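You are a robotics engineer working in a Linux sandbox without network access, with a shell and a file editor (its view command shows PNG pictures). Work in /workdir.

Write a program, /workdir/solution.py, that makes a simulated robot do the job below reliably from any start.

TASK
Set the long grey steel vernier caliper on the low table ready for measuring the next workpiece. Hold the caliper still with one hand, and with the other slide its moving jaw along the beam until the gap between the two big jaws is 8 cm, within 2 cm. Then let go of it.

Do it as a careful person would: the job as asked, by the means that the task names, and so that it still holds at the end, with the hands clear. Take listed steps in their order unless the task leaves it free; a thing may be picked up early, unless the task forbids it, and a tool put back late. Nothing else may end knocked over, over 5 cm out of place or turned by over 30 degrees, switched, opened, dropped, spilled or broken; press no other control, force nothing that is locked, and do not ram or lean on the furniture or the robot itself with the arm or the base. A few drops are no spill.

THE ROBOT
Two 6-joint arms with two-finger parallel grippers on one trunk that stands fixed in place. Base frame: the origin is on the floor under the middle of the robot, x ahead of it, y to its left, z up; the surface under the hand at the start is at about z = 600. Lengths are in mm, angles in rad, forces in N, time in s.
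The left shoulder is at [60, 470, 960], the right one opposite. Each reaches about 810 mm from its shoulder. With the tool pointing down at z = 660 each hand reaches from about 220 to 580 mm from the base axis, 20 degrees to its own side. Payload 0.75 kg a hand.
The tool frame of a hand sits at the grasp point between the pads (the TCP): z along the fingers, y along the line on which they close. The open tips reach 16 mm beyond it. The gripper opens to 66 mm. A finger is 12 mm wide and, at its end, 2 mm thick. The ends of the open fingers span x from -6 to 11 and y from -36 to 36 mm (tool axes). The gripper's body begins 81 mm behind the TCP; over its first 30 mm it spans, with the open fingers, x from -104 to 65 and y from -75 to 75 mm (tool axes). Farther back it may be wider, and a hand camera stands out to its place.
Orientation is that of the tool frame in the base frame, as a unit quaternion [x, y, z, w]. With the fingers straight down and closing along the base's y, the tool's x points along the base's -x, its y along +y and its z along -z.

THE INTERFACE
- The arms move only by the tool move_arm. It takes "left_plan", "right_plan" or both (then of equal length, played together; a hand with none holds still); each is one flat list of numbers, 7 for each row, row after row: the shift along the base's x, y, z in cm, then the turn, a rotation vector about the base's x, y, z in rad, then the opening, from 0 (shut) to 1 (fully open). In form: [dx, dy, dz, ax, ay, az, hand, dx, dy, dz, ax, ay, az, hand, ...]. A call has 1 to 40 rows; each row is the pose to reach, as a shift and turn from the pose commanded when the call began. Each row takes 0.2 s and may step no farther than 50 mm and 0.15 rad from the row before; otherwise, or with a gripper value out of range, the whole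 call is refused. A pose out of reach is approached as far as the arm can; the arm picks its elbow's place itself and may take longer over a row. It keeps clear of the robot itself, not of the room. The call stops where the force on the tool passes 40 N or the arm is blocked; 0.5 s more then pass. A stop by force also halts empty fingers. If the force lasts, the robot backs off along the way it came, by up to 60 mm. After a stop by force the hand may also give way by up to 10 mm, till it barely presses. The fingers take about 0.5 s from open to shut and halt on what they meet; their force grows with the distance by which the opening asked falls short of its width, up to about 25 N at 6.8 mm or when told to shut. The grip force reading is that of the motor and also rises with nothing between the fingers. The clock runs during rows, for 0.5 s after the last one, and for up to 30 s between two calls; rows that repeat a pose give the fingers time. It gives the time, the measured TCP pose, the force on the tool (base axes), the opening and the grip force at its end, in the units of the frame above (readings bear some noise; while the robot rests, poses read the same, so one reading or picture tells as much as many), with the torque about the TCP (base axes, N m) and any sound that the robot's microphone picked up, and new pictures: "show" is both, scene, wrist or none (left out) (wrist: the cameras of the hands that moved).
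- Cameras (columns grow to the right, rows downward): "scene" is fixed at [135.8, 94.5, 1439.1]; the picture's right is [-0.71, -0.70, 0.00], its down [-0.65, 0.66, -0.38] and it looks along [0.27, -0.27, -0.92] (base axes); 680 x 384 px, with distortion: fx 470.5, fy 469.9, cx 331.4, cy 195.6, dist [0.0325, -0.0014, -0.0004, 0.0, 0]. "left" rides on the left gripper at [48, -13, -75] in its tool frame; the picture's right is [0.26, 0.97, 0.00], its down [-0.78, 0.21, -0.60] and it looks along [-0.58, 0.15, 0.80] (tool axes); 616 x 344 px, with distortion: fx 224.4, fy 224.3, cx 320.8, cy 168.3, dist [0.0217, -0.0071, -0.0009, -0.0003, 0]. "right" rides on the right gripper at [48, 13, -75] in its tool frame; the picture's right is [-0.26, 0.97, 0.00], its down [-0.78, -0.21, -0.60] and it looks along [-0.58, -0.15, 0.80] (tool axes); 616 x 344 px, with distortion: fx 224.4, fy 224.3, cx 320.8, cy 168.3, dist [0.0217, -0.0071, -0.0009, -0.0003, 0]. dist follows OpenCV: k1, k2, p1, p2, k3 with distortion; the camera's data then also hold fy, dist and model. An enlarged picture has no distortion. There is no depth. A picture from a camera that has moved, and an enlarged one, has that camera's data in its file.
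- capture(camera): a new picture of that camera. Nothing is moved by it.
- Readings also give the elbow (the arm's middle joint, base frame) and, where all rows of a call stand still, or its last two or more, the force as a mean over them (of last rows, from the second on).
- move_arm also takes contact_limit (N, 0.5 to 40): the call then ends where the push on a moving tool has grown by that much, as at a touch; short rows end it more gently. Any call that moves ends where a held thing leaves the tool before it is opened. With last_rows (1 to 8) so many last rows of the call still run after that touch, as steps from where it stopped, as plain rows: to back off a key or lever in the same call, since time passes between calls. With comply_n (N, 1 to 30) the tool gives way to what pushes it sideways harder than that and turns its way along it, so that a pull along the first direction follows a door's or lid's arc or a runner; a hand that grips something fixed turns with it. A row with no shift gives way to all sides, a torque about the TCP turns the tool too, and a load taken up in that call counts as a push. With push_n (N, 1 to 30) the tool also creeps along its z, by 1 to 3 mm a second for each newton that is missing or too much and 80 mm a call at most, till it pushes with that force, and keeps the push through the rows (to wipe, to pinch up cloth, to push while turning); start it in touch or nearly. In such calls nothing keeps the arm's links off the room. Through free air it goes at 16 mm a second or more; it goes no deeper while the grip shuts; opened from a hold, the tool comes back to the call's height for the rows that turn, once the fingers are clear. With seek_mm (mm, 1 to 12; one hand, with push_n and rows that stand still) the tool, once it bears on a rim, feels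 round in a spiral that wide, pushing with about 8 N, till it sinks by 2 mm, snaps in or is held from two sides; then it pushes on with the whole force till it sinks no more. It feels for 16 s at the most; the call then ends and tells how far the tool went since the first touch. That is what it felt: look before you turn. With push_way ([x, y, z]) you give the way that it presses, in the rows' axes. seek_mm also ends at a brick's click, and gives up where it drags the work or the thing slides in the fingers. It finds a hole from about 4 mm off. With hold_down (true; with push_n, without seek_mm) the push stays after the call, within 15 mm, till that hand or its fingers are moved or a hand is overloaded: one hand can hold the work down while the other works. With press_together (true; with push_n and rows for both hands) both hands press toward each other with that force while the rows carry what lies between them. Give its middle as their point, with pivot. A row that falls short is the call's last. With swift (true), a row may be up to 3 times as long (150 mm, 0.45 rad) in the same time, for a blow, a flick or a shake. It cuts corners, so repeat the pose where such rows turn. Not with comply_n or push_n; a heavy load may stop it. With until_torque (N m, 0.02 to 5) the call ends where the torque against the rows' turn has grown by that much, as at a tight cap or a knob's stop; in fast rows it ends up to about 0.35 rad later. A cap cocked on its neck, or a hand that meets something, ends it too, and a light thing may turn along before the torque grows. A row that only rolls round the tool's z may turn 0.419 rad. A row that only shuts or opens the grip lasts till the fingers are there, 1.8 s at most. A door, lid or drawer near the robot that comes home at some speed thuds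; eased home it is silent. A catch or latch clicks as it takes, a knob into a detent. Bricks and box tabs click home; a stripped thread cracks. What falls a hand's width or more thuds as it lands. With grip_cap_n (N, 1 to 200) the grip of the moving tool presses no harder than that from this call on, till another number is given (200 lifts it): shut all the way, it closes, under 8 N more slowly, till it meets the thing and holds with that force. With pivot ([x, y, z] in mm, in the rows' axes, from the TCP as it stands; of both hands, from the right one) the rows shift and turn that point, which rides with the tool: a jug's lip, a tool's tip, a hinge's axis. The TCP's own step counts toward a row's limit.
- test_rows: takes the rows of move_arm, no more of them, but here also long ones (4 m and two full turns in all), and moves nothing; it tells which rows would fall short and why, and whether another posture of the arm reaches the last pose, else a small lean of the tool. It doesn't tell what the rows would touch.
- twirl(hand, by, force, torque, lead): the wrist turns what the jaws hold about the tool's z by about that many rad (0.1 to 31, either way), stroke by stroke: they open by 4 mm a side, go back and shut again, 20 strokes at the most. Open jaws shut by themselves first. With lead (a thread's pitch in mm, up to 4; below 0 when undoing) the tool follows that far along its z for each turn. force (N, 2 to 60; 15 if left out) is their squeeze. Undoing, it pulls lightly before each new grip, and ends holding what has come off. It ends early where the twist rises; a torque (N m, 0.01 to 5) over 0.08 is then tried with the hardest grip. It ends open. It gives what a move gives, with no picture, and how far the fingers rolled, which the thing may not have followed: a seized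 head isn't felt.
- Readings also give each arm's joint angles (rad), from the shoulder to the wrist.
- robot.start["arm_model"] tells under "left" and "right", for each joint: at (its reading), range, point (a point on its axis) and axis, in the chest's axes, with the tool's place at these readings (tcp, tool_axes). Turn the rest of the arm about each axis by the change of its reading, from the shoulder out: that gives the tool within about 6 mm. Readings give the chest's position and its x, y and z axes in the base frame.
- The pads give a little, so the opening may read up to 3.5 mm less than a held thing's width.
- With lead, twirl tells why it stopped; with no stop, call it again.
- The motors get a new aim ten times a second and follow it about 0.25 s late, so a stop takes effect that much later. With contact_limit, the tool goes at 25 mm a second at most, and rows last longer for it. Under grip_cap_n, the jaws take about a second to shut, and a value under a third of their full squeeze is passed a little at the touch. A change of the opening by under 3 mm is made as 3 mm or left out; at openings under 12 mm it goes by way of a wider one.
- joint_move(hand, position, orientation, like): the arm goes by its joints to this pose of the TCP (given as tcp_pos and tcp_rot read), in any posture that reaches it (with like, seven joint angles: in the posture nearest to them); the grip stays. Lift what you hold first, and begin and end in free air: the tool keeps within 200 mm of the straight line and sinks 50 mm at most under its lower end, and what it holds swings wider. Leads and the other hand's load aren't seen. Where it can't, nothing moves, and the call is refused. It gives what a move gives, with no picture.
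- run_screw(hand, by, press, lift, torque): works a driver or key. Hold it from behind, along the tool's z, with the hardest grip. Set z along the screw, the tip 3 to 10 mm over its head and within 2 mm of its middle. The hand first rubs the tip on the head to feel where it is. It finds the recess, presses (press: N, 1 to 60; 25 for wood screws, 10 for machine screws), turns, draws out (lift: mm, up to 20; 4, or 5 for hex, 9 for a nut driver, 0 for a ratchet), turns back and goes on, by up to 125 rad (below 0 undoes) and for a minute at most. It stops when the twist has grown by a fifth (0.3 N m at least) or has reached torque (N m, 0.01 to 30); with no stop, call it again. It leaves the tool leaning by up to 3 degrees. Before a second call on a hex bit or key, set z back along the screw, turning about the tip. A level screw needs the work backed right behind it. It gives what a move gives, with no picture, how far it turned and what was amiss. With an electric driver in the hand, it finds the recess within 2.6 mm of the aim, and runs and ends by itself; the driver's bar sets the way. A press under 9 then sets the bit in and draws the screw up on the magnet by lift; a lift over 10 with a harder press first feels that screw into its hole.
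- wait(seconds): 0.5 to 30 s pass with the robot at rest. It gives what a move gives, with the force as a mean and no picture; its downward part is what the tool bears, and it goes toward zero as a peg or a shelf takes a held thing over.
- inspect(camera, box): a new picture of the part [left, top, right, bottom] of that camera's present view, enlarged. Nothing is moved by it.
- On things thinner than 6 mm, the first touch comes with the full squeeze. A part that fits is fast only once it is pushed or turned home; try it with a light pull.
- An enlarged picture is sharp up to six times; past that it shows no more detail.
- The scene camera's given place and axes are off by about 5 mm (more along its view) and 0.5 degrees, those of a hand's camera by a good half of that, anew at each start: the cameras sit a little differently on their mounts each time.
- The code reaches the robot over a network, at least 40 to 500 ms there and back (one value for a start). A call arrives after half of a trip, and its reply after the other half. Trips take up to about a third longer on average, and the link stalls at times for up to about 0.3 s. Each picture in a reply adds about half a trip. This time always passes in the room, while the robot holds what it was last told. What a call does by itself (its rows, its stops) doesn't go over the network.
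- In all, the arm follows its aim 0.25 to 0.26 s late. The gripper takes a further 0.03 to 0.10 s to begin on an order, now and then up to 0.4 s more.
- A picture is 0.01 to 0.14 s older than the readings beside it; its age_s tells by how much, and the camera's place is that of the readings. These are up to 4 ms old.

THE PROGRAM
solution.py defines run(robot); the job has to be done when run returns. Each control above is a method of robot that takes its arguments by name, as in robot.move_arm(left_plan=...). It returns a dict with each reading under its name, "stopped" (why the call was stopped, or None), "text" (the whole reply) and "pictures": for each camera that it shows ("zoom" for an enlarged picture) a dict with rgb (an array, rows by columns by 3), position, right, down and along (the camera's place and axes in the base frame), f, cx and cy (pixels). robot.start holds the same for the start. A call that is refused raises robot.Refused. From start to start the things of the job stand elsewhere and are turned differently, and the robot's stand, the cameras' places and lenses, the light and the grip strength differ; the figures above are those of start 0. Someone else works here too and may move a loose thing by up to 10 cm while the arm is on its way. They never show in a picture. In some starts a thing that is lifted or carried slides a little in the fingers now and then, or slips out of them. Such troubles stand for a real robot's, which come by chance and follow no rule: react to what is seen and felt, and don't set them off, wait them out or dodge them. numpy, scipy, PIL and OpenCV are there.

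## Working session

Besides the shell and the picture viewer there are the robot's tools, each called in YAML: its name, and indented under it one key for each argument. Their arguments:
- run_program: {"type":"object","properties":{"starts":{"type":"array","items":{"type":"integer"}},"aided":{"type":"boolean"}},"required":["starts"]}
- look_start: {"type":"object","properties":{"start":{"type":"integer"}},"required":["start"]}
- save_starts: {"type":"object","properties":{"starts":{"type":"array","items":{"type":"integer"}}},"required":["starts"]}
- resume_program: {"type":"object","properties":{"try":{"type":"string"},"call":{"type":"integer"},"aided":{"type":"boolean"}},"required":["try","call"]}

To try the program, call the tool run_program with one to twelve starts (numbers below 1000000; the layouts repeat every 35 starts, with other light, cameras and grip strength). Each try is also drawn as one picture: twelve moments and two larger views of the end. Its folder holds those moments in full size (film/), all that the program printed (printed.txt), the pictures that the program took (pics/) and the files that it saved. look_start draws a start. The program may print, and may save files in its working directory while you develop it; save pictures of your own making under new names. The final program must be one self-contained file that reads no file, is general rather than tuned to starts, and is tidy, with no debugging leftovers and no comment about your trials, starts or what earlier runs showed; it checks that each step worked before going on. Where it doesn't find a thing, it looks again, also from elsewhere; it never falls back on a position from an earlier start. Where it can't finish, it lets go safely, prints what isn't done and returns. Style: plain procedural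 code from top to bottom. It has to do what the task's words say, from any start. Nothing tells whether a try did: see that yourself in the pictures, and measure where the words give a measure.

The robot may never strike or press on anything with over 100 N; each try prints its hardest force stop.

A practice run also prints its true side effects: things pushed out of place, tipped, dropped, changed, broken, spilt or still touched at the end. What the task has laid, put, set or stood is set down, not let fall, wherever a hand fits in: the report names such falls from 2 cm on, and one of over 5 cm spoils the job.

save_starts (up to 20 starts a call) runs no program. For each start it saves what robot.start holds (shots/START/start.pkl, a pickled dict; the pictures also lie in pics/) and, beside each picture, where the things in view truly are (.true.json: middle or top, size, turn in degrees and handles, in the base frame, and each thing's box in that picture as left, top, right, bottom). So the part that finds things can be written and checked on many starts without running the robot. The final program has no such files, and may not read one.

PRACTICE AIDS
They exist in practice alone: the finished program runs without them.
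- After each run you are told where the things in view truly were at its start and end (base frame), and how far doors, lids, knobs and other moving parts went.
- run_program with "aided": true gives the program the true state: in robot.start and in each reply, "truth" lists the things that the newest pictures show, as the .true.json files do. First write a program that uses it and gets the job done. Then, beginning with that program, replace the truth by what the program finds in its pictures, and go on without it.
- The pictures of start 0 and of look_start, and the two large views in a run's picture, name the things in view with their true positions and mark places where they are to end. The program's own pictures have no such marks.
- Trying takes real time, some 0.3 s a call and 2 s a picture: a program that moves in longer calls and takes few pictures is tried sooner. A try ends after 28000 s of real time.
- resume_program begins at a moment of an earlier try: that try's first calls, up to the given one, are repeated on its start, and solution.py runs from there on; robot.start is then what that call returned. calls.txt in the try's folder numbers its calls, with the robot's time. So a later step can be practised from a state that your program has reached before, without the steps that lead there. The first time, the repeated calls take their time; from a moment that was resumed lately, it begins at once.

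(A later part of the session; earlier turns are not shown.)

```bash
cd /workdir; cat dev/src.py | sed -n 420,900p; cat dev/sum.sh; cat dev/log.sh
```

```text
                    for i in better:
                        pairs[i] = (hold, slide)
    return merit, pairs


def hands_apart(places, hold, slide):
    """The least distance between the two arms, with the slider at its farthest."""
    slide = slide._replace(u=max(slide.u, BLOCK_U + GOAL_GAP))
    holding = arm_balls(hold.hand, *grip_pose(*frame(places), hold))
    least = []
    for lift in (0, HOVER):
        sliding = arm_balls(slide.hand, *grip_pose(*frame(places), slide, lift))
        gaps = np.linalg.norm(holding[..., None, :] - sliding[..., None, :, :], axis=-1) - RADII[:, None] - RADII
        least.append(gaps.min((-1, -2)))
    return np.minimum(*least)


def drawing_grips(place, gap, failed):
    """The grips on the bare beam or the shut jaws that the arms reach, each with its merit, best first."""
    choices = []
    for hand in SHOULDER:
        for u in range(45, 290, 20):
            if u > gap + 120 or u < gap - 10:
                choices += grips(hand, u, 0, BEAM_WIDTH, (-25, -12, 0, 12, 25), (-10, -5, 0, 5, 10), (0, 1))
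        if gap < 8:
            choices += grips(hand, JAWS_U, JAWS_V, JAWS_WIDTH, (-35, -25, 0, 25, 35), (-5, 0, 5), (0, 1), np.pi / 2)
    rated = []
    for grip in choices:
        spare = grip_room(place, grip)
        failures = sum(old.hand == grip.hand and abs(old.u - grip.u) < 30 for old in failed)
        if spare > 0:
            ease = min(spare, AMPLE_ROOM) - 3 * max(LEAST_ROOM - spare, 0) - awkwardness(grip)
            rated.append((ease - 0.06 * abs(grip.u - 110) - 8 * grip.flip - 8 * failures, grip))
    return sorted(rated, key=lambda choice: -choice[0])


def plan_shift(place, gap, goals, merit, table, failed):
    """The grip and the goal that serve best for drawing the caliper over the table."""
    merit = merit - 12 * sum(misfit(between(place, goals, share), gap, table) for share in (0.2, 0.4, 0.6, 0.8))
    order = np.argsort(-merit)[:min(300, np.isfinite(merit).sum())]
    way = np.array([between(place, goals[order], share) for share in (0.25, 0.5, 0.75, 1.0)])
    best = (-np.inf, None, None)
    for value, grip in drawing_grips(place, gap, failed)[:150] if len(order) else []:
        spares = grip_room(way, grip).min(0)
        rolls = arm_angles(grip.hand, *grip_pose(*frame(way), grip))[..., 5]
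        first_roll = arm_angles(grip.hand, *grip_pose(*frame(place), grip))[5]
        unbroken = np.abs(np.diff(rolls, axis=0, prepend=first_roll)).max(0) < np.pi
        total = value + merit[order] + 0.5 * np.minimum(spares - AMPLE_ROOM, 0)
        total = np.where((spares >= min(LEAST_ROOM, grip_room(place, grip))) & unbroken, total, -np.inf)
        if total.max() > best[0]:
            best = (total.max(), grip, goals[order[total.argmax()]])
    return best[1:]


def plan_reach(place, gap, home, table, failed_places, failed_grips):
    """The shift to a place near home where both hands reach well, or the first part of the way there."""
    goals = places_around(place, range(-180, 181, 15), range(-130, 131, 10))
    goals = goals[misfit(goals, gap, table) == 0]
    merit = plan_job(goals, gap, LEAST_ROOM + 4)[0] - 0.3 * distance(goals, home)
    merit -= 20 * sum(distance(goals, old) < 40 for old in failed_places)
    for share in (1.0, 0.6, 0.3):
        stops = between(place, goals, share)
        safe = misfit(stops, gap, table) == 0
        grip, goal = plan_shift(place, gap, stops[safe], merit[safe], table, failed_grips)
        if grip is not None:
            return grip, goal
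    raise Setback('there is no way to bring the caliper within reach of both hands')


def plan_return(place, gap, home, table, failed_grips):
    """The shift that brings the caliper home, or as near as one grip can."""
    for share in (1.0, 0.6, 0.3):
        goals = places_around(between(place, home, share), range(-60, 61, 10), range(-30, 31, 6))
        goals = goals[rests(goals, gap, table) & (distance(goals, home) < distance(place, home) - 5)]
        grip, goal = plan_shift(place, gap, goals, -distance(goals, home), table, failed_grips)
        if grip is not None:
            break
    return grip, goal


# ---------------------------------------------------------------- moving

def pose(state, hand):
    return np.array(state[hand + '_tcp_pos']), Rotation.from_quat(state[hand + '_tcp_rot']).as_matrix()


def play(robot, state, plans):
    """Runs the rows of one hand or both and keeps the readings in `state`."""
    try:
        reply = robot.move_arm(**{hand + '_plan': np.ravel(rows).tolist() for hand, rows in plans.items()})
    except robot.Refused as reason:
        raise Setback('a move was refused: %s' % reason)
    state.update(reply)
    for hand in plans:  # dbg
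        dbg(' ', reply['t'], hand, 'd', np.array(plans[hand][-1][:3]) * 10, np.degrees(plans[hand][-1][3:6]), '->', pose(reply, hand)[0], 'F', reply[hand + '_ft_force'], 'w', reply[hand + '_width'], dbg_truth(reply), *[k + ': ' + str(v) for k, v in reply.items() if 'reach' in k or 'left the' in k], reply['stopped'] or '')  # dbg
    if reply['stopped']:
        raise Setback('a move was stopped: %s' % reply['stopped'])


def nudge(robot, state, hand, shift, opening, spin=(0, 0, 0), pace=10.0):
    count = int(max(np.linalg.norm(shift) / pace, np.linalg.norm(spin) * 200 / pace)) + 1
    shares = np.minimum(np.arange(1, count + 2) / count, 1)
    play(robot, state, {hand: [[*(s * np.array(shift) / 10), *(s * np.array(spin)), opening] for s in shares]})


def travel(robot, state, goals, opening):
    """Takes hands through free air to the given arm angles, rolling the wrist early on."""
    starts = {hand: arm_angles(hand, *pose(state, hand)) for hand in goals}
    count = int(max(np.abs(goals[hand] - starts[hand]) @ [16, 16, 12, 12, 12, 0] for hand in goals)) + 2
    count = max(count, *[int(abs(goals[hand][5] - starts[hand][5]) * 16) for hand in goals])
    count += count // 4
    shares = np.linspace(0, 1, count + 1)[:, None] * [1, 1, 1, 1, 1, 1.4]
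    paths = {}
    for hand, start in starts.items():
        poses = [tool_pose(hand, q) for q in start + np.minimum(shares, 1) * (goals[hand] - start)]
        paths[hand] = poses[:1] + [off_shelf(*p) for p in poses[1:]]
    for first in range(0, count, 38):
        plans = {}
        for hand, path in paths.items():
            (pos, axes), ahead = path[first], path[first + 1:first + 39]
            plans[hand] = [[*(p - pos) / 10, *turn_between(axes, a), opening] for p, a in ahead + ahead[-1:]]
        play(robot, state, plans)


def steer(robot, state, hand, pos, axes, opening, tries, pace=10.0):
    """Corrects the soft arm by its readings until the tool is at the pose; returns the miss."""
    for _ in range(tries):
        at, facing = pose(state, hand)
        spin = turn_between(facing, axes)
        if np.linalg.norm((pos - at) * [1, 1, 0.5]) < 2 and np.linalg.norm(spin) < 0.02:
            break
        nudge(robot, state, hand, pos - at, opening, spin, pace)
    return np.linalg.norm(pos - pose(state, hand)[0])


def ease_off(robot, state, hand, opening):
    """Takes the downward push off, since fingertips that bear on the table stick to it as they open or shut."""
    nudge(robot, state, hand, np.clip((state[hand + '_ft_force'][2] + 1) / 2.3, 0, 10) * UP, opening)


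def touch_down(robot, state, hand, pos, axes, opening, depth):
    """Lowers the fingertips onto the table, or past its edge to `depth` below the pose, and eases off.

    The force reading holds the joints' friction, so a touch is a stall with more than the force of sinking freely.
    """
    for _ in range(25):
        at, facing = pose(state, hand)
        if at[2] < pos[2] - depth:
            break
        gain, step = (0.8, 3.5) if at[2] > pos[2] + 8 else (0.0, 2.0)
        nudge(robot, state, hand, [*gain * (pos - at)[:2], -step], opening, gain * turn_between(facing, axes))
        push = state[hand + '_ft_force'][2]
        if at[2] - pose(state, hand)[0][2] > 0.5 * step and push < 22:
            state['friction'] = max(state['friction'], push)
        elif push > state['friction'] + 4:
            break
    ease_off(robot, state, hand, opening)


def withdraw(robot, state):
    for hand in sorted(SHOULDER, key=lambda hand: -state[hand + '_width']):
        pos, axes = pose(state, hand)
        if pos[2] < TABLE_Z + TCP_TO_TIP + HOVER - 10:
            width = min(state[hand + '_width'], FULL_OPENING)
            ease_off(robot, state, hand, 0 if state[hand + '_finger_force'] > 8 else max(width, 0) / FULL_OPENING)
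            opening = min(width + 26, FULL_OPENING) / FULL_OPENING
            nudge(robot, state, hand, 2 * UP, opening)
            for lift in (LOW + 8, HOVER + 5):
                above = np.r_[pos[:2], max(TABLE_Z + TCP_TO_TIP + lift, pos[2])]
                steer(robot, state, hand, *(off_shelf(above, axes) if lift > HOVER else (above, axes)), opening, 1)
    goals = {}
    for hand in SHOULDER:
        goals[hand] = arm_angles(hand, PARK[hand], turn(1, np.pi))
        goals[hand][5] = np.clip(arm_angles(hand, *pose(state, hand))[5], -2.6, 2.6)
    travel(robot, state, goals, 1.0)


def stand_back(robot, state):
    """Lets go, lifts the hands and takes them out to the sides."""
    for _ in range(4):
        try:
            withdraw(robot, state)
        except Setback as trouble:
            print('While drawing back: %s.' % trouble)
            dbg('WITHDRAW', trouble)  # dbg
        if all(np.linalg.norm(pose(state, hand)[0] - PARK[hand]) < 60 for hand in SHOULDER):
            return
    raise Setback('the hands could not be drawn back')


# ---------------------------------------------------------------- the steps of the job

def scene_picture(robot):
    return read_picture(robot.capture(camera='scene')['pictures']['scene'])


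def hand_picture(robot, state, hand):
    reply = robot.capture(camera=hand)
    LOG.append((hand, reply['pictures'][hand], pose(state, hand), state[hand + '_width'], reply.get('truth')))  # dbg
    return read_picture(reply['pictures'][hand], (*pose(state, hand), state[hand + '_width']))


def scene_look(robot, pic):
    fit = find_anywhere(pic, 0.005)
    corners = project(pic, fit.origin + np.array(box(-25, 333, -100, 60)) @ fit.axes[:, :2].T)
    size = np.array(pic['rgb'].shape[1::-1])
    low = np.clip(corners.min(0), 0, size - 40)
    high = np.clip(corners.max(0), low + 40, size)
    reply = robot.inspect(camera='scene', box=[int(n) for n in (*low, *high)])
    LOG.append(('scene', pic['rgb'], reply['pictures']['zoom'], fit))  # dbg
    dbg('scene', dbg_fit(fit), dbg_truth(reply))  # dbg
    return refine(read_picture(reply['pictures']['zoom']), fit.origin, fit.axes, fit.gap, 0.005)


def hand_look(robot, state, hand, view):
    ahead, aside, height, lean = view
    pos = np.array([ahead, np.sign(SHOULDER[hand][1]) * aside, height])
    travel(robot, state, {hand: arm_angles(hand, pos, turn(1, np.pi + lean))}, 1.0)
    pic = hand_picture(robot, state, hand)
    stand_back(robot, state)
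    return pic, find_anywhere(pic, 0.05)


def is_whole(fit):
    return fit.match > 0.55 and fit.count > 150 and fit.jaws > 0.35


def survey(robot, state):
    """Finds the caliper and the free table with the scene camera; a hand's camera adds what that misses."""
    state['scene'] = scene_picture(robot)
    fit = scene_look(robot, state['scene'])
    dbg('found', dbg_fit(fit))  # dbg
    if is_whole(fit):
        return fit, bare_table(state['scene'], fit)
    for view, hand in product(OVERVIEWS, ('right', 'left')):
        pic, near = hand_look(robot, state, hand, view)
        dbg('found', hand, dbg_fit(near))  # dbg
        if is_whole(near):
            fit = find_near(state['scene'], Fit(*frame(place_of(near)), *near[2:]), 0.005)
            if fit.match > 0.55 and fit.count > 120:
                return fit._replace(gap=near.gap), bare_table(state['scene'], fit)
            return near, bare_table(pic, near)
    raise Setback('the caliper was not found')


def has_left(robot, state, fit):
    """Whether bare table now shows where the caliper was surveyed. An arm in the way is grey or dark."""
    spots = [(u, 0, 7) for u in range(5, 305, 4)] + [(10, v, 7) for v in range(-48, 0, 4)]
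    before, now = state['scene'], scene_picture(robot)
    bare = (now['warmth'] > before['warmth'] + 0.2) & (now['rgb'][..., 0] > 0.55 * before['rgb'][..., 0])
    columns, rows = project(before, fit.origin + np.array(spots) @ fit.axes.T).T
    dbg('bare', map_coordinates(np.uint8(bare), [rows, columns], order=0).sum())  # dbg
    return map_coordinates(np.uint8(bare), [rows, columns], order=0).sum() >= 6


def sight(robot, state, grip, expected, first=False):
    """The caliper as the hand's own camera sees it, which takes out the arm's errors."""
    pic = hand_picture(robot, state, grip.hand)
    fit = find_near(pic, expected, 0.07) if first else refine(pic, *expected[:3], 0.07)
    dbg('sight', dbg_fit(fit))  # dbg
    LOG.append(('fit', grip, expected, fit))  # dbg
    if fit.match < 0.5:
        raise Setback('the caliper is not where it was seen')
    return fit


def aim(fit, grip):
    """The tool pose for a grip on the sighted caliper, eased toward the planned lean if reach is short."""
    yaw, roll, _ = Rotation.from_matrix(fit.axes @ turn(2, grip.twist)).as_euler('ZXY')
    spot = fit.origin + fit.axes @ [grip.u, grip.v, 0]
    for share in (1.0, 0.6, 0.3, 0.0):
        axes = turn(2, yaw) @ turn(0, share * np.clip(roll, -0.1, 0.1))
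        pos, tool = grip_pose(spot, axes, grip._replace(u=0, v=0, twist=0))
        if room(grip.hand, pos, tool) > 6:
            return pos, tool
    raise Setback('the caliper is out of reach')


def holds(state, grip):
    return abs(state[grip.hand + '_width'] - grip.width) < 4.5 and state[grip.hand + '_finger_force'] > 8


def grasp(robot, state, grip, surveyed, lies_loose=True):
    """Comes down astride the caliper until the fingertips touch the table, and shuts."""
    hand, opening = grip.hand, min(grip.width + 26, FULL_OPENING) / FULL_OPENING
    dbg('GRASP', hand, grip.u, np.degrees(grip[4:7]), grip.flip)  # dbg
    travel(robot, state, {hand: arm_angles(hand, *grip_pose(*frame(place_of(surveyed)), grip, HOVER))}, opening)
    fit = sight(robot, state, grip, surveyed, first=True)
    pos, axes = aim(fit, grip)
    state['friction'] = 3.0
    for lift in (LOW + 5, LOW - 4):
        steer(robot, state, hand, pos + lift * UP, axes, opening, 1)
        state['friction'] = max(state['friction'], min(state[hand + '_ft_force'][2], 18))
    fit = sight(robot, state, grip, fit)
    touch_down(robot, state, hand, *aim(fit, grip), opening, 9)
    if lies_loose and has_left(robot, state, surveyed):
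        raise Setback('the caliper has been moved')
    fit = sight(robot, state, grip, fit)
    pos, axes = aim(fit, grip)
    miss = (fit.axes @ turn(2, grip.twist)).T @ (pose(state, hand)[0] - pos)
    dbg('miss', miss, np.degrees(fit.axes.T @ turn_between(axes, pose(state, hand)[1])), 'friction', float(state['friction']))  # dbg
    if abs(miss[0]) > (12 if grip.width == BEAM_WIDTH else 7) or abs(miss[1]) > 9:
        raise Setback('the fingers did not come down astride the caliper')
    # A leaning hand meets the table with one finger first; with the fingers closer, both get lower.
    opening = (grip.width + 10) / FULL_OPENING
    nudge(robot, state, hand, (0, 0, 0), opening)
    touch_down(robot, state, hand, *pose(state, hand), opening, 3)
    play(robot, state, {hand: [[0] * 7] * 3})
    if not holds(state, grip):
        raise Setback('the grip missed')


def carry(robot, state, grip, pos, axes, others=()):
    """Takes the shut hand one step on, watching every grip."""
    miss = steer(robot, state, grip.hand, pos, axes, 0, 1, pace=6.0)
    if not all(holds(state, held) for held in (grip, *others)):
        raise Setback('a grip was lost')
    if miss > 30:
        raise Setback('the hand could not follow')


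def shift(robot, state, grip, fit, goal):
    """Draws the caliper over the table to another place and sets it down."""
    place = place_of(fit)
    grasp(robot, state, grip, fit)
    first_pos, first_axes = pose(state, grip.hand)
    origin, start = frame(place)
    count = int(distance(place, goal) / 15) + 1
    for share in [*np.arange(1, count + 1) / count, 1]:
        new_origin, new = frame(between(place, goal, share))
        pos = first_pos + new_origin - origin + (new - start) @ [grip.u, grip.v, 0]
        axes = new @ start.T @ first_axes
        for _ in range(6):    # a caliper that is pressed onto the table twists in the grip or catches on the edge
            if pose(state, grip.hand)[0][2] < pos[2] + 2.5:
                nudge(robot, state, grip.hand, 3 * UP, 0)
        carry(robot, state, grip, pos + 6 * UP, axes)
    touch_down(robot, state, grip.hand, pos, axes, 0, -2)


def set_gap(robot, state, hold, slide, fit):
    """Holds the beam by its tail and draws the slider to the wanted gap."""
    grasp(robot, state, hold, fit)
    grasp(robot, state, slide, fit, lies_loose=False)
    first_pos, axes = pose(state, slide.hand)
    anchor = pose(state, hold.hand)[0]
    along = turn(2, place_of(fit)[2])[:, 0]
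    way = GOAL_GAP - fit.gap
    count = int(abs(way) / 20) + 1
    for share in [*np.arange(1, count + 1) / count, 1]:
        given = (pose(state, hold.hand)[0] - anchor) @ along
        carry(robot, state, slide, first_pos + (share * way + given) * along + 2 * UP, axes, [hold])
    robot.capture(camera='scene')  # dbg


def run(robot):
    state = dict(robot.start)
    home = place = gap = None
    is_set, failed_places, failed_grips = False, [], []
    for rounds_left in range(ROUNDS, -1, -1):
        gap = grip = pair = None
        try:
            stand_back(robot, state)
            fit, table = survey(robot, state)
            place, gap = place_of(fit), fit.gap
            home = place if home is None else home
            is_set = abs(gap - GOAL_GAP) <= (14 if is_set else 8)
            is_home = distance(place, home) < AT_HOME
            if is_set or rounds_left <= ROUNDS_FOR_PUTTING_BACK:
                if is_home or rounds_left == 0:
                    break
                grip, goal = plan_return(place, gap, home, table, failed_grips)
                if grip is None:
                    break
                print('Putting the caliper back in its place.')
                dbg('goal', goal * [1, 1, 57.3], 'dist', float(distance(place, goal)), 'left', float(distance(goal, home)))  # dbg
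                shift(robot, state, grip, fit, goal)
                continue
            if sum(distance(place, old) < 25 for old in failed_places) < 2:
                pair = plan_job(place[None], gap, LEAST_ROOM if is_home else LEAST_ROOM - 4)[1][0]
            if pair is not None:
                print('Holding the beam and sliding the jaw from a gap of %.0f mm.' % gap)
                set_gap(robot, state, *pair, fit)
                continue
            grip, goal = plan_reach(place, gap, home, table, failed_places, failed_grips)
            print('Drawing the caliper to where both hands reach it.')
            dbg('goal', goal * [1, 1, 57.3], 'dist', float(distance(place, goal)))  # dbg
            shift(robot, state, grip, fit, goal)
        except Setback as trouble:
            print('Setback: %s.' % trouble)
            dbg('SETBACK', trouble)  # dbg
            failed_places += [place] if pair else []
            failed_grips += [grip] if grip else []
    if gap is None:
        print('Not done: the gap could not be checked.')
    elif abs(gap - GOAL_GAP) > 20:
        print('Not done: the gap is %.0f mm instead of %.0f mm.' % (gap, GOAL_GAP))
    else:
        print('The gap is %.0f mm and the hands are clear.' % gap)
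    if home is not None and distance(place, home) > 2 * AT_HOME:
        print('Not done: the caliper is not back in its place.')
    dbg('from home', home is not None and float(distance(place, home)))  # dbg
    pickle.dump([tuple(tuple(x) if isinstance(x, (Fit, Grip)) else x for x in e) for e in LOG], open('log.pkl', 'wb'))  # dbg
#!/bin/bash
for r in "$@"; do echo "== $r"; /workdir/dev/log.sh $r | grep -E "^ (found|goal|GRASP|SETBACK|WITHDRAW|HOME|from home|miss|bare|scene)|out of reach" | sed -e 's/^ scene .*) T/   T/' | cut -c1-170; done
#!/bin/bash
sed -e "s/('TRUE', /T/; s/'tilt', //; s/(the readings are from after the stop).*//; s/  */ /g" $1/dbg.txt | cut -c1-230
```

run_program:
  starts: [71,73,76,77,79,80,83,84,87,89]
  aided: true

```text
start 71: the program ran to its end; ended at 270 s after 159 calls; force stops 0; side effects: none; picture: runs/039_start71/film.png
truly, at the start (base frame, mm): long vernier caliper middle [256.0, 9.0, 604.0], turned 96.0 degrees; long vernier caliper slider middle [265.0, -95.0, 603.0], slid to 2.0 (shut 0.0, open 200.0); long vernier caliper lock screw middle [225.0, -92.0, 605.0], turned to 0.0 degrees (shut 0.0, open 90.0); dark steel plate middle [545.0, -413.0, 603.0], turned 90.0 degrees
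truly, at the end (base frame, mm): long vernier caliper middle [255.0, 16.0, 604.0], turned 97.0 degrees; long vernier caliper slider middle [256.0, -8.0, 603.0], slid to 83.3 (shut 0.0, open 200.0); dark steel plate middle [545.0, -413.0, 603.0], turned 90.0 degrees
truly, parts that move: long vernier caliper slider slides from 0 (shut) to 200 (open) mm: 2 at the start, -0 to 83.3 on the way, 83.3 at the end; long vernier caliper lock screw turns from 0 (shut) to 90 (open) degrees: 0 at the start, 0 to 0 on the way, 0 at the end
Drawing the caliper to where both hands reach it.
Holding the beam and sliding the jaw from a gap of 3 mm.
Putting the caliper back in its place.
The gap is 85 mm and the hands are clear.

start 73: the program ran to its end; ended at 273 s after 156 calls; force stops 0; side effects: none; picture: runs/039_start73/film.png
truly, at the start (base frame, mm): long vernier caliper middle [280.0, 67.0, 604.0], turned 122.0 degrees; long vernier caliper slider middle [334.0, -23.0, 603.0], slid to 2.0 (shut 0.0, open 200.0); long vernier caliper lock screw middle [297.0, -37.0, 605.0], turned to 0.0 degrees (shut 0.0, open 90.0); dark steel plate middle [545.0, -363.0, 603.0], turned 90.0 degrees; pipe wrench middle [780.0, 55.0, 615.0], turned 176.0 degrees
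truly, at the end (base frame, mm): long vernier caliper middle [277.0, 66.0, 604.0], turned 122.0 degrees; long vernier caliper slider middle [291.0, 40.0, 603.0], slid to 76.7 (shut 0.0, open 200.0); dark steel plate middle [545.0, -363.0, 603.0], turned 90.0 degrees; long vernier caliper lock screw middle [253.0, 26.0, 605.0], turned to 0.0 degrees (shut 0.0, open 90.0)
truly, parts that move: long vernier caliper slider slides from 0 (shut) to 200 (open) mm: 2 at the start, 0.5 to 76.8 on the way, 76.7 at the end; long vernier caliper lock screw turns from 0 (shut) to 90 (open) degrees: 0 at the start, 0 to 0 on the way, 0 at the end
Drawing the caliper to where both hands reach it.
Holding the beam and sliding the jaw from a gap of 1 mm.
Putting the caliper back in its place.
The gap is 78 mm and the hands are clear.

start 76: the program ran to its end; ended at 340 s after 197 calls; force stops 0; side effects: none; picture: runs/039_start76/film.png
truly, at the start (base frame, mm): long vernier caliper middle [291.0, 28.0, 604.0], turned 139.0 degrees; long vernier caliper slider middle [369.0, -43.0, 603.0], slid to 2.0 (shut 0.0, open 200.0); long vernier caliper lock screw middle [337.0, -67.0, 605.0], turned to 0.0 degrees (shut 0.0, open 90.0); dark steel plate middle [545.0, -413.0, 603.0], turned 90.0 degrees; pipe wrench middle [780.0, 5.0, 615.0], turned 176.0 degrees
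truly, at the end (base frame, mm): long vernier caliper middle [290.0, 28.0, 604.0], turned 139.0 degrees; long vernier caliper slider middle [309.0, 9.0, 603.0], slid to 79.5 (shut 0.0, open 200.0); dark steel plate middle [545.0, -413.0, 603.0], turned 90.0 degrees; long vernier caliper lock screw middle [278.0, -16.0, 605.0], turned to 0.0 degrees (shut 0.0, open 90.0)
truly, parts that move: long vernier caliper slider slides from 0 (shut) to 200 (open) mm: 2 at the start, 1.4 to 79.5 on the way, 79.5 at the end; long vernier caliper lock screw turns from 0 (shut) to 90 (open) degrees: 0 at the start, 0 to 0 on the way, 0 at the end
Drawing the caliper to where both hands reach it.
Holding the beam and sliding the jaw from a gap of 2 mm.
Setback: the grip missed.
Holding the beam and sliding the jaw from a gap of 2 mm.
Putting the caliper back in its place.
The gap is 81 mm and the hands are clear.

start 77: the program ran to its end; ended at 270 s after 189 calls; force stops 0; side effects: none; picture: runs/039_start77/film.png
truly, at the start (base frame, mm): long vernier caliper middle [297.0, -10.0, 604.0], turned 157.0 degrees; long vernier caliper slider middle [392.0, -53.0, 603.0], slid to 2.0 (shut 0.0, open 200.0); dark steel plate middle [545.0, -363.0, 603.0], turned 90.0 degrees; long vernier caliper lock screw middle [370.0, -86.0, 605.0], turned to 0.0 degrees (shut 0.0, open 90.0)
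truly, at the end (base frame, mm): long vernier caliper middle [290.0, -13.0, 604.0], turned 157.0 degrees; long vernier caliper slider middle [316.0, -26.0, 603.0], slid to 77.9 (shut 0.0, open 200.0); dark steel plate middle [545.0, -363.0, 603.0], turned 90.0 degrees; long vernier caliper lock screw middle [293.0, -59.0, 605.0], turned to 0.0 degrees (shut 0.0, open 90.0)
truly, parts that move: long vernier caliper slider slides from 0 (shut) to 200 (open) mm: 2 at the start, 1.2 to 77.9 on the way, 77.9 at the end; long vernier caliper lock screw turns from 0 (shut) to 90 (open) degrees: 0 at the start, 0 to 0 on the way, 0 at the end
Drawing the caliper to where both hands reach it.
Setback: the caliper has been moved.
Drawing the caliper to where both hands reach it.
Holding the beam and sliding the jaw from a gap of 2 mm.
Putting the caliper back in its place.
The gap is 78 mm and the hands are clear.

start 79: the program ran to its end; ended at 273 s after 138 calls; force stops 0; side effects: none; picture: runs/039_start79/film.png
truly, at the start (base frame, mm): long vernier caliper middle [378.0, 73.0, 604.0], turned 85.0 degrees; long vernier caliper slider middle [367.0, -32.0, 603.0], slid to 2.0 (shut 0.0, open 200.0); dark steel plate middle [545.0, -363.0, 603.0], turned 90.0 degrees; pipe wrench middle [780.0, 55.0, 615.0], turned 176.0 degrees
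truly, at the end (base frame, mm): long vernier caliper middle [384.0, 67.0, 604.0], turned 84.0 degrees; long vernier caliper slider middle [379.0, 39.0, 603.0], slid to 77.9 (shut 0.0, open 200.0); dark steel plate middle [545.0, -363.0, 603.0], turned 90.0 degrees; long vernier caliper lock screw middle [341.0, 50.0, 605.0], turned to 0.0 degrees (shut 0.0, open 90.0)
truly, parts that move: long vernier caliper slider slides from 0 (shut) to 200 (open) mm: 2 at the start, 2 to 78.6 on the way, 77.9 at the end; long vernier caliper lock screw turns from 0 (shut) to 90 (open) degrees: 0 at the start, 0 to 0 on the way, 0 at the end
Drawing the caliper to where both hands reach it.
Setback: the caliper is not where it was seen.
Holding the beam and sliding the jaw from a gap of 5 mm.
Putting the caliper back in its place.
The gap is 79 mm and the hands are clear.

start 80: the program ran to its end; ended at 256 s after 181 calls; force stops 0; side effects: none; picture: runs/039_start80/film.png
truly, at the start (base frame, mm): long vernier caliper middle [342.0, -3.0, 604.0], turned 162.0 degrees; long vernier caliper slider middle [442.0, -36.0, 603.0], slid to 2.0 (shut 0.0, open 200.0); dark steel plate middle [595.0, -313.0, 603.0], turned 90.0 degrees; long vernier caliper lock screw middle [422.0, -71.0, 605.0], turned to 0.0 degrees (shut 0.0, open 90.0); pipe wrench middle [830.0, 105.0, 615.0], turned 176.0 degrees
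truly, at the end (base frame, mm): long vernier caliper middle [347.0, -6.0, 604.0], turned 162.0 degrees; long vernier caliper slider middle [370.0, -15.0, 603.0], slid to 82.2 (shut 0.0, open 200.0); dark steel plate middle [595.0, -313.0, 603.0], turned 90.0 degrees; long vernier caliper lock screw middle [350.0, -50.0, 605.0], turned to 0.0 degrees (shut 0.0, open 90.0)
truly, parts that move: long vernier caliper slider slides from 0 (shut) to 200 (open) mm: 2 at the start, 2 to 82.5 on the way, 82.2 at the end; long vernier caliper lock screw turns from 0 (shut) to 90 (open) degrees: 0 at the start, 0 to 0 on the way, 0 at the end
Drawing the caliper to where both hands reach it.
Holding the beam and sliding the jaw from a gap of 4 mm.
Putting the caliper back in its place.
The gap is 83 mm and the hands are clear.

start 83: the program ran to its end; ended at 305 s after 190 calls; force stops 0; side effects: none; picture: runs/039_start83/film.png
truly, at the start (base frame, mm): long vernier caliper middle [352.0, 70.0, 604.0], turned 132.0 degrees; long vernier caliper slider middle [421.0, -9.0, 603.0], slid to 2.0 (shut 0.0, open 200.0); dark steel plate middle [545.0, -362.0, 603.0], turned 90.0 degrees; pipe wrench middle [780.0, 55.0, 615.0], turned 176.0 degrees
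truly, at the end (base frame, mm): long vernier caliper middle [353.0, 65.0, 604.0], turned 132.0 degrees; long vernier caliper slider middle [371.0, 42.0, 603.0], slid to 77.6 (shut 0.0, open 200.0); dark steel plate middle [545.0, -362.0, 603.0], turned 90.0 degrees; long vernier caliper lock screw middle [336.0, 21.0, 605.0], turned to 0.0 degrees (shut 0.0, open 90.0)
truly, parts that move: long vernier caliper slider slides from 0 (shut) to 200 (open) mm: 2 at the start, 1.9 to 77.7 on the way, 77.6 at the end; long vernier caliper lock screw turns from 0 (shut) to 90 (open) degrees: 0 at the start, 0 to 0 on the way, 0 at the end
Drawing the caliper to where both hands reach it.
Setback: the caliper is not where it was seen.
Drawing the caliper to where both hands reach it.
Holding the beam and sliding the jaw from a gap of 3 mm.
Putting the caliper back in its place.
The gap is 78 mm and the hands are clear.

start 84: the program ran to its end; ended at 285 s after 157 calls; force stops 0; side effects: none; picture: runs/039_start84/film.png
truly, at the start (base frame, mm): long vernier caliper middle [318.0, 66.0, 604.0], turned 79.0 degrees; long vernier caliper slider middle [296.0, -36.0, 603.0], slid to 2.0 (shut 0.0, open 200.0); dark steel plate middle [545.0, -363.0, 603.0], turned 90.0 degrees; long vernier caliper lock screw middle [259.0, -21.0, 605.0], turned to 0.0 degrees (shut 0.0, open 90.0); pipe wrench middle [780.0, 55.0, 615.0], turned 176.0 degrees
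truly, at the end (base frame, mm): long vernier caliper middle [320.0, 65.0, 604.0], turned 78.0 degrees; long vernier caliper slider middle [312.0, 38.0, 603.0], slid to 78.5 (shut 0.0, open 200.0); dark steel plate middle [545.0, -363.0, 603.0], turned 90.0 degrees; long vernier caliper lock screw middle [275.0, 54.0, 605.0], turned to 0.0 degrees (shut 0.0, open 90.0)
truly, parts that move: long vernier caliper slider slides from 0 (shut) to 200 (open) mm: 2 at the start, 1 to 78.5 on the way, 78.5 at the end; long vernier caliper lock screw turns from 0 (shut) to 90 (open) degrees: 0 at the start, 0 to 0 on the way, 0 at the end
Drawing the caliper to where both hands reach it.
Holding the beam and sliding the jaw from a gap of 3 mm.
Putting the caliper back in its place.
The gap is 80 mm and the hands are clear.

start 87: the program ran to its end; ended at 300 s after 171 calls; force stops 0; side effects: none; picture: runs/039_start87/film.png
truly, at the start (base frame, mm): long vernier caliper middle [338.0, -6.0, 604.0], turned 153.0 degrees; long vernier caliper slider middle [431.0, -55.0, 603.0], slid to 2.0 (shut 0.0, open 200.0); long vernier caliper lock screw middle [407.0, -86.0, 605.0], turned to 0.0 degrees (shut 0.0, open 90.0); dark steel plate middle [545.0, -363.0, 603.0], turned 90.0 degrees; pipe wrench middle [780.0, 55.0, 615.0], turned 176.0 degrees
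truly, at the end (base frame, mm): long vernier caliper middle [339.0, -9.0, 604.0], turned 153.0 degrees; long vernier caliper slider middle [363.0, -23.0, 603.0], slid to 79.3 (shut 0.0, open 200.0); dark steel plate middle [545.0, -363.0, 603.0], turned 90.0 degrees; long vernier caliper lock screw middle [338.0, -55.0, 605.0], turned to 0.0 degrees (shut 0.0, open 90.0)
truly, parts that move: long vernier caliper slider slides from 0 (shut) to 200 (open) mm: 2 at the start, 1.7 to 79.3 on the way, 79.3 at the end; long vernier caliper lock screw turns from 0 (shut) to 90 (open) degrees: 0 at the start, 0 to 0 on the way, 0 at the end
Drawing the caliper to where both hands reach it.
Holding the beam and sliding the jaw from a gap of 2 mm.
Putting the caliper back in its place.
The gap is 79 mm and the hands are clear.

start 89: the program ran to its end; ended at 310 s after 170 calls; force stops 0; side effects: none; picture: runs/039_start89/film.png
truly, at the start (base frame, mm): long vernier caliper middle [330.0, 6.0, 604.0], turned 148.0 degrees; long vernier caliper slider middle [419.0, -50.0, 603.0], slid to 2.0 (shut 0.0, open 200.0); long vernier caliper lock screw middle [391.0, -79.0, 605.0], turned to 0.0 degrees (shut 0.0, open 90.0); dark steel plate middle [545.0, -363.0, 603.0], turned 90.0 degrees; pipe wrench middle [780.0, 55.0, 615.0], turned 176.0 degrees
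truly, at the end (base frame, mm): long vernier caliper middle [327.0, 5.0, 604.0], turned 148.0 degrees; long vernier caliper slider middle [351.0, -12.0, 603.0], slid to 78.1 (shut 0.0, open 200.0); dark steel plate middle [545.0, -363.0, 603.0], turned 90.0 degrees; long vernier caliper lock screw middle [324.0, -41.0, 605.0], turned to 0.0 degrees (shut 0.0, open 90.0)
truly, parts that move: long vernier caliper slider slides from 0 (shut) to 200 (open) mm: 2 at the start, 1.5 to 79.5 on the way, 78.1 at the end; long vernier caliper lock screw turns from 0 (shut) to 90 (open) degrees: 0 at the start, 0 to 0 on the way, 0 at the end
Drawing the caliper to where both hands reach it.
Holding the beam and sliding the jaw from a gap of 3 mm.
Putting the caliper back in its place.
The gap is 79 mm and the hands are clear.
```

```bash
cd /workdir; dev/sum.sh runs/039_start76 runs/039_start79 runs/039_start71; dev/log.sh runs/039_start76 | sed -n 60,130p
```

```text
== runs/039_start76
   T[395.0, -88.0], 139.0, 0, [600.0, 607.0], 2.0)
 found ([388.4, -99.2, 602.3], [138.2, -0.0, 0.0], 'gap 3.1 match 0.74 n 371 jaws 0.55')
 goal [ 351.7 -142.9 108.2] dist 60.3
 GRASP left 145 [ 0. 12. 0.] 0
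 bare 0
 miss [ 0.6 -0.3 3.6] [0. 0. 0.4] friction 9.4
   T[357.0, -130.0], 108.0, 0, [600.0, 607.0], 1.8)
 found ([351.4, -141.3, 601.3], [107.9, 0.0, 0.1], 'gap 2.4 match 0.83 n 412 jaws 0.54')
 GRASP left 289.0 [0. 0. 7.] 1
 bare 0
 miss [-1.7 -1.8 -8.1] [1.5 0.1 0.4] friction 10.2
 SETBACK the grip missed
   T[356.0, -131.0], 107.0, 0, [600.0, 607.0], 1.7)
 found ([350.0, -141.4, 601.2], [106.9, 0.0, 0.1], 'gap 2.3 match 0.96 n 411 jaws 1.00')
 GRASP left 289.0 [0. 0. 7.] 1
 bare 0
 miss [-0.6 -1.8 -9.3] [1. 0.1 0.7] friction 9.7
 GRASP right 93.9 [ 0. -30. 0.] 0
 miss [ 1.3 -0.7 -4.4] [-0.7 -0.1 0.3] friction 10.4
   T[359.0, -129.0], 107.0, 0, [600.0, 607.0], 79.4)
 found ([352.5, -139.7, 601.0], [106.7, 0.0, -0.0], 'gap 80.3 match 0.97 n 508 jaws 1.00')
 goal [388.4 -99.2 138.2] dist 65.3 left 0.0
 GRASP right 65 [0. 0. 0.] 0
 bare 0
 miss [-0.3 1.4 -0.2] [0.5 0.2 0.4] friction 9.5
   T[394.0, -88.0], 139.0, 0, [600.0, 607.0], 79.5)
 found ([387.4, -98.6, 603.1], [138.5, -0.0, 0.1], 'gap 80.8 match 0.88 n 460 jaws 1.00')
 from home 1.6
== runs/039_start79
   T[345.0, -79.0], 85.0, 0, [600.0, 607.0], 2.0)
 found ([337.3, -79.5, 599.2], [84.7, 0.0, 0.0], 'gap 2.6 match 0.97 n 415 jaws 1.00')
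 goal [ 334.1 -139.6 94.7] dist 69.3
 GRASP left 145 [ 0. 12. 0.] 0
 SETBACK the caliper is not where it was seen
   T[333.0, -149.0], 97.0, 0, [600.0, 607.0], 5.0)
 found ([325.9, -149.4, 600.9], [97.3, 0.0, -0.0], 'gap 5.4 match 0.97 n 490 jaws 1.00')
 GRASP left 289.0 [0. 0. 0.] 1
 bare 0
 miss [1.9 0. 1.9] [-0.8 -0.3 0.1] friction 10.2
 GRASP right 97.0 [ 0. -30. 0.] 0
 miss [ 1.1 -1.4 -4.5] [-0.4 -0.1 0.7] friction 12.4
   T[326.0, -146.0], 96.0, 0, [600.0, 607.0], 78.6)
 found ([318.7, -147.3, 600.9], [96.4, -0.0, -0.0], 'gap 78.9 match 0.98 n 516 jaws 1.00')
 goal [337.3 -79.5 84.7] dist 86.8 left 0.0
 GRASP left 205 [0. 0. 0.] 0
 bare 0
 miss [ 0.5 -1.1 3.6] [ 0.1 -0.4 -0.2] friction 9.3
   T[349.0, -84.0], 84.0, 0, [600.0, 607.0], 77.9)
 found ([342.1, -84.6, 599.4], [84.4, -0.0, 0.0], 'gap 78.5 match 0.98 n 515 jaws 1.00')
 from home 7.8
== runs/039_start71
   T[253.0, -146.0], 96.0, 0, [600.0, 607.0], 2.0)
 found ([256.4, -138.0, 602.8], [96.5, 0.1, -0.1], 'gap 3.3 match 0.77 n 389 jaws 0.55')
 goal [ 286.4 -138. 96.5] dist 30.0
 GRASP right 19.2 [90. 0. 0.] 0
 bare 0
 miss [1.9 1.4 2. ] [ 0.1 0.3 -1.3] friction 10.8
   T[286.0, -147.0], 97.0, 0, [600.0, 607.0], 1.5)
 found ([289.4, -138.4, 602.7], [97.4, 0.0, -0.1], 'gap 2.8 match 0.79 n 395 jaws 0.55')
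 GRASP left 289.0 [0. 0. 0.] 1
 bare 0
 miss [-2.2 0. -9.9] [-0.5 0.1 -0.4] friction 9.7
 GRASP right 94.4 [ 0. -30. 0.] 0
 miss [-0.3 0.5 0.5] [ 0.4 0.1 -0.1] friction 11.9
   T[280.0, -147.0], 96.0, 0, [600.0, 607.0], 83.2)
 found ([284.0, -138.6, 603.2], [96.6, -0.0, -0.0], 'gap 84.6 match 0.95 n 498 jaws 1.00')
 goal [ 256.4 -138. 96.5] dist 27.4 left 0.0
 GRASP right 65 [0. 0. 0.] 0
 bare 0
 miss [-0.1 0.8 2.9] [0.4 0.3 0.3] friction 10.5
   T[255.0, -139.0], 97.0, 0, [600.0, 607.0], 83.3)
 found ([256.4, -131.5, 603.1], [96.9, 0.0, 0.0], 'gap 84.9 match 0.90 n 470 jaws 1.00')
 from home 6.5
 sight ([366.5, -127.1, 589.9], [110.2, 2.8, -1.4], 'gap 2.4 match 0.95 n 71 jaws 0.00')
 103.6 left d [ 1.2 -1.7 -3.5] [-0.2 0.2 0.2] -> [269.5 145.1 627.7] F [-7.6, 9.5, 7.1] w 43.0 T[357.0, -130.0], 108.0, 0, [600.0, 607.0], 1.8) 
 105.0 left d [ 0.1 0. -3.5] [-0.1 0.2 0. ] -> [269.2 145.2 624.7] F [-6.7, 7.7, 9.0] w 43.0 T[357.0, -130.0], 108.0, 0, [600.0, 607.0], 1.8) 
 106.2 left d [ 0.4 -0.1 -3.5] [-0.3 0.1 -0.1] -> [269.6 144.4 621.5] F [-7.0, 7.7, 9.1] w 43.0 T[357.0, -130.0], 108.0, 0, [600.0, 607.0], 1.8) 
 107.6 left d [ 0. 0.6 -3.5] [-0.1 -0.2 0. ] -> [270.9 143.8 617.6] F [-0.7, 0.3, 6.3] w 43.0 T[357.0, -130.0], 108.0, 0, [600.0, 607.0], 1.8) 
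 108.9 left d [-0. 0. -2.] [ 0. 0. -0.] -> [270.5 144.4 616.1] F [-3.2, 3.0, 7.1] w 43.0 T[357.0, -130.0], 108.0, 0, [600.0, 607.0], 1.8) 
 110.1 left d [-0. 0. -2.] [ 0. 0. -0.] -> [269.9 145.4 613.8] F [-3.9, 5.1, 6.9] w 43.0 T[357.0, -130.0], 108.0, 0, [600.0, 607.0], 1.8) 
 111.4 left d [-0. -0. -2.] [ 0. -0. -0.] -> [269.3 146. 612.1] F [-5.7, 7.5, 9.4] w 43.0 T[357.0, -130.0], 108.0, 0, [600.0, 607.0], 1.8) 
 112.7 left d [ 0. -0. -2.] [ 0. -0. -0.] -> [269.6 146. 609.8] F [-4.7, 6.6, 10.1] w 43.0 T[357.0, -130.0], 108.0, 0, [600.0, 607.0], 1.8) 
 114.0 left d [ 0. -0. -2.] [ 0. -0. -0.] -> [269.5 146.1 607.2] F [-4.6, 7.3, 9.3] w 43.0 T[357.0, -130.0], 108.0, 0, [600.0, 607.0], 1.8) 
 115.2 left d [ 0. -0. -2.] [ 0. -0. -0.] -> [269.4 146.3 605.4] F [-4.8, 6.1, 9.0] w 43.0 T[357.0, -130.0], 108.0, 0, [600.0, 607.0], 1.8) 
 116.5 left d [ 0. -0. -2.] [ 0. -0. -0.] -> [269.4 146.2 603.4] F [-5.9, 6.9, 10.2] w 43.0 T[357.0, -130.0], 108.0, 0, [600.0, 607.0], 1.8) 
 117.8 left d [0. 0. 4.9] [0. 0. 0.] -> [269.8 146. 603.4] F [-0.4, -0.5, -0.9] w 43.0 T[357.0, -130.0], 108.0, 0, [600.0, 607.0], 1.8) 
 bare 0
 sight ([363.4, -125.8, 583.8], [109.9, 1.5, -2.4], 'gap 2.4 match 0.97 n 69 jaws 0.00')
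 miss [-1.7 -1.8 -8.1] [1.5 0.1 0.4] friction 10.2
 120.3 left d [0. 0. 0.] [0. 0. 0.] -> [269.7 146.2 603.4] F [3.5, -4.5, -3.2] w 26.9 T[357.0, -130.0], 108.0, 0, [600.0, 607.0], 1.8) 
 121.5 left d [ 0. 0. -2.] [0. 0. 0.] -> [269.5 146.3 603.4] F [1.9, -2.5, 0.1] w 26.9 T[357.0, -130.0], 108.0, 0, [600.0, 607.0], 1.8) 
 122.8 left d [ 0. -0. -2.] [0. 0. 0.] -> [269.7 145.9 603.3] F [-0.1, 2.6, 4.9] w 26.9 T[357.0, -130.0], 108.0, 0, [600.0, 607.0], 1.8) 
 124.1 left d [ 0. 0. -2.] [ 0. 0. -0.] -> [269.5 146.2 602.5] F [-4.0, 5.6, 7.6] w 26.9 T[357.0, -130.0], 108.0, 0, [600.0, 607.0], 1.8) 
 125.3 left d [ 0. 0. -2.] [ 0. 0. -0.] -> [269.3 146.5 600.7] F [-4.7, 6.7, 8.8] w 26.9 T[357.0, -130.0], 108.0, 0, [600.0, 607.0], 1.8) 
 126.6 left d [ 0. -0. -2.] [ 0. 0. -0.] -> [270. 145.4 599. ] F [-5.3, 6.7, 8.8] w 26.9 T[357.0, -130.0], 108.0, 0, [600.0, 607.0], 1.8) 
 127.8 left d [0. 0. 4.3] [0. 0. 0.] -> [270.1 145.3 598.9] F [3.3, -3.6, -2.8] w 26.9 T[357.0, -130.0], 108.0, 0, [600.0, 607.0], 1.8) 
 129.5 left d [0 0 0] [0. 0. 0.] -> [270. 145.6 598.8] F [5.5, -6.9, -0.1] w 12.6 T[356.0, -131.0], 107.0, 0, [600.0, 607.0], 1.8) 
 SETBACK the grip missed
 130.7 left d [0. 0. 0.4] [0. 0. 0.] -> [269.8 145.7 598.8] F [4.5, -5.9, 0.1] w 12.6 T[356.0, -131.0], 107.0, 0, [600.0, 607.0], 1.7) 
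 132.0 left d [0. 0. 2.] [0. 0. 0.] -> [269.9 147.4 598.7] F [0.6, -0.1, -3.7] w 38.8 T[356.0, -131.0], 107.0, 0, [600.0, 607.0], 1.7) 
 134.1 left d [ 0.1 -1.8 47.3] [-0.6 0.1 -0.5] -> [268.1 147.1 640.8] F [6.0, -8.0, -11.8] w 38.8 T[356.0, -131.0], 107.0, 0, [600.0, 607.0], 1.7) 
 136.0 left d [ 1.9 -1.5 30.2] [-0.1 -0.4 -0.2] -> [271.1 144.7 669.9] F [5.9, -6.8, -11.0] w 38.8 T[356.0, -131.0], 107.0, 0, [600.0, 607.0], 1.7) 
 144.5 left d [128.9 231.3 150.1] [ 5.1 -8.8 21.2] -> [402. 369. 824.6] F [12.6, -4.0, -6.1] w 65.8 T[356.0, -131.0], 107.0, 0, [600.0, 607.0], 1.7) 
 144.5 right d [ 0. -0.2 -2. ] [-0. 0.4 -0.1] -> [ 399.8 -376. 822. ] F [-6.0, -1.9, 2.9] w 66.1 T[356.0, -131.0], 107.0, 0, [600.0, 607.0], 1.7) 
 scene ([349.4, -143.0, 601.6], [106.8, -0.0, 0.0], 'gap 4.5 match 0.94 n 400 jaws 1.00') T[356.0, -131.0], 107.0, 0, [600.0, 607.0], 1.7)
 found ([350.0, -141.4, 601.2], [106.9, 0.0, 0.1], 'gap 2.3 match 0.96 n 411 jaws 1.00')
 GRASP left 289.0 [0. 0. 7.] 1
 156.0 left d [-134.3 -233.3 -158.7] [ -2.9 5.9 -23.5] -> [267.5 142. 673.8] F [-4.1, 8.1, 7.7] w 43.8 T[356.0, -131.0], 107.0, 0, [600.0, 607.0], 1.7) 
 near ([366.2, -128.0, 598.4], [109.3, 2.3, -0.3], 'gap 2.3 match 1.00 n 77 jaws 0.00') ([366.0, -127.7, 597.1], [109.3, 1.6, -0.4], 'gap 2.3 match 1.00 n 77 jaws 0.00')
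 sight ([366.2, -128.0, 598.4], [109.3, 2.3, -0.3], 'gap 2.3 match 1.00 n 77 jaws 0.00')
 158.4 left d [ 5.8 3.6 -30.9] [-0.4 3.1 1.8] -> [270.8 143.9 643. ] F [-6.8, 6.7, 8.2] w 43.8 T[356.0, -131.0], 107.0, 0, [600.0, 607.0], 1.7) 
 159.8 left d [ 2.5 1.7 -9.1] [0. 0. 0.3] -> [273.4 146.2 633.1] F [-4.7, 5.9, 7.8] w 43.8 T[356.0, -131.0], 107.0, 0, [600.0, 607.0], 1.7) 
 sight ([365.4, -127.9, 585.0], [109.3, 2.8, -2.7], 'gap 2.3 match 0.96 n 75 jaws 0.00')
 161.7 left d [-0.1 -0.4 -3.5] [-0.1 0.4 0.3] -> [274.6 144.6 629.6] F [-8.0, 8.7, 7.1] w 43.8 T[356.0, -131.0], 107.0, 0, [600.0, 607.0], 1.7) 
 162.9 left d [-1. 0.9 -3.5] [-0.1 0.3 -0. ] -> [272.9 145.2 626.7] F [-4.6, 3.9, 7.2] w 43.8 T[356.0, -131.0], 107.0, 0, [600.0, 607.0], 1.7) 
 164.2 left d [ 0.3 0.4 -3.5] [-0. -0.1 -0.1] -> [272.7 146.6 623.4] F [-6.2, 6.9, 8.3] w 43.8 T[356.0, -131.0], 107.0, 0, [600.0, 607.0], 1.7) 
 165.4 left d [ 0.5 -0.7 -3.5] [-0. -0.3 -0.1] -> [274.6 146.1 620.1] F [-4.0, 5.5, 7.9] w 43.8 T[356.0, -131.0], 107.0, 0, [600.0, 607.0], 1.7) 
 166.7 left d [-0. -0. -2.] [ 0. 0. -0.] -> [274. 146.6 618.2] F [-5.2, 7.2, 8.3] w 43.8 T[356.0, -131.0], 107.0, 0, [600.0, 607.0], 1.7) 
 167.9 left d [-0. -0. -2.] [-0. 0. -0.] -> [273.8 147.4 616.2] F [-5.1, 6.5, 8.6] w 43.8 T[356.0, -131.0], 107.0, 0, [600.0, 607.0], 1.7) 
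 169.2 left d [-0. -0. -2.] [-0. 0. -0.] -> [274.2 146.8 614. ] F [-4.4, 7.3, 9.3] w 43.8 T[356.0, -131.0], 107.0, 0, [600.0, 607.0], 1.7) 
 170.5 left d [-0. -0. -2.] [-0. 0. -0.] -> [274.3 146.9 612.2] F [-5.3, 7.0, 9.3] w 43.8 T[356.0, -131.0], 107.0, 0, [600.0, 607.0], 1.7) 
 171.8 left d [-0. -0. -2.] [-0. 0. -0.] -> [274. 147.2 610.4] F [-4.6, 7.3, 9.7] w 43.8 T[356.0, -131.0], 107.0, 0, [600.0, 607.0], 1.7) 
 173.1 left d [-0. -0. -2.] [-0. 0. -0.] -> [274.3 146.8 608.2] F [-6.4, 7.8, 8.4] w 43.8 T[356.0, -131.0], 107.0, 0, [600.0, 607.0], 1.7) 
 174.3 left d [-0. -0. -2.] [ 0. 0. -0.] -> [274.2 146.9 606.1] F [-4.5, 6.4, 9.6] w 43.8 T[356.0, -131.0], 107.0, 0, [600.0, 607.0], 1.7) 
 175.6 left d [-0. -0. -2.] [-0. 0. -0.] -> [273.9 147.1 604.1] F [-5.6, 7.2, 8.5] w 43.8 T[356.0, -131.0], 107.0, 0, [600.0, 607.0], 1.7) 
 176.8 left d [0. 0. 4.1] [0. 0. 0.] -> [274.1 146.8 604.1] F [-4.3, 3.5, 3.2] w 43.8 T[356.0, -131.0], 107.0, 0, [600.0, 607.0], 1.7) 
 bare 0
 sight ([361.0, -128.1, 575.3], [108.4, 1.6, -4.4], 'gap 2.3 match 0.99 n 69 jaws 0.00')
 miss [-0.6 -1.8 -9.3] [1. 0.1 0.7] friction 9.7
 179.4 left d [0. 0. 0.] [0. 0. 0.] -> [274.1 146.7 604. ] F [1.4, -3.0, -1.0] w 27.6 T[356.0, -131.0], 107.0, 0, [600.0, 607.0], 1.7) 
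 180.6 left d [ 0. 0. -2.] [0. 0. 0.] -> [274.1 146.6 604. ] F [-0.3, 0.0, 2.0] w 27.6 T[356.0, -131.0], 107.0, 0, [600.0, 607.0], 1.7) 
 181.9 left d [ 0. 0. -2.] [ 0. -0. -0.] -> [274.2 146.2 603.8] F [-4.0, 5.6, 7.4] w 27.6 T[356.0, -131.0], 107.0, 0, [600.0, 607.0], 1.7) 
 183.1 left d [-0. 0. -2.] [ 0. 0. -0.] -> [274.1 146.7 601.9] F [-4.9, 7.1, 9.3] w 27.6 T[356.0, -131.0], 107.0, 0, [600.0, 607.0], 1.7) 
 184.4 left d [ 0. 0. -2.] [ 0. -0. -0.] -> [274.2 146.6 600.4] F [-5.1, 7.3, 9.7] w 27.6 T[356.0, -131.0], 107.0, 0, [600.0, 607.0], 1.7) 
 185.7 left d [0. 0. 4.7] [0. 0. 0.] -> [274.4 146.6 600.4] F [-1.0, 0.9, -0.9] w 27.6 T[356.0, -131.0], 107.0, 0, [600.0, 607.0], 1.7) 
 187.4 left d [0 0 0] [0. 0. 0.] -> [274.3 146.6 600.4] F [2.4, -3.2, -0.2] w 12.9 T[354.0, -131.0], 106.0, 0, [600.0, 607.0], 1.7) 
 GRASP right 93.9 [ 0. -30. 0.] 0
 196.1 right d [ -41.3 267.5 -116.9] [ 20.9 16.9 -43.6] -> [ 360. -111.1 704.9] F [-3.0, -3.8, 6.6] w 61.9 T[354.0, -130.0], 106.0, 0, [600.0, 607.0], 1.6) 
 199.2 right d [-31.9 53.1 -37. ] [ 2.9 3.9 -5.2] -> [327.8 -59.9 666.7] F [-5.2, -6.9, 8.4] w 61.9 T[354.0, -130.0], 106.0, 0, [600.0, 607.0], 1.5) 
 near ([352.2, -133.3, 596.8], [107.3, -2.6, -2.9], 'gap 3.4 match 0.28 n 67 jaws 0.20') ([354.8, -128.8, 603.9], [105.9, 1.1, -0.7], 'gap 2.7 match 0.95 n 202 jaws 0.23')
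 sight ([354.8, -128.8, 603.9], [105.9, 1.1, -0.7], 'gap 2.7 match 0.95 n 202 jaws 0.23')
 201.7 right d [ 6.1 17.6 -17.8] [ 0.9 1.2 -0.6] -> [334.6 -42.6 648.1] F [-8.0, -10.2, 8.8] w 61.9 T[354.0, -130.0], 106.0, 0, [600.0, 607.0], 1.5) 
 202.9 right d [-0.7 0.3 -8.2] [-0. 0. 0.1] -> [332.9 -41.9 640.3] F [-6.4, -8.6, 9.7] w 61.9 T[354.0, -130.0], 106.0, 0, [600.0, 607.0], 1.5) 
 sight ([355.4, -129.3, 604.0], [105.8, 1.5, -1.1], 'gap 2.5 match 0.90 n 215 jaws 0.43')
```

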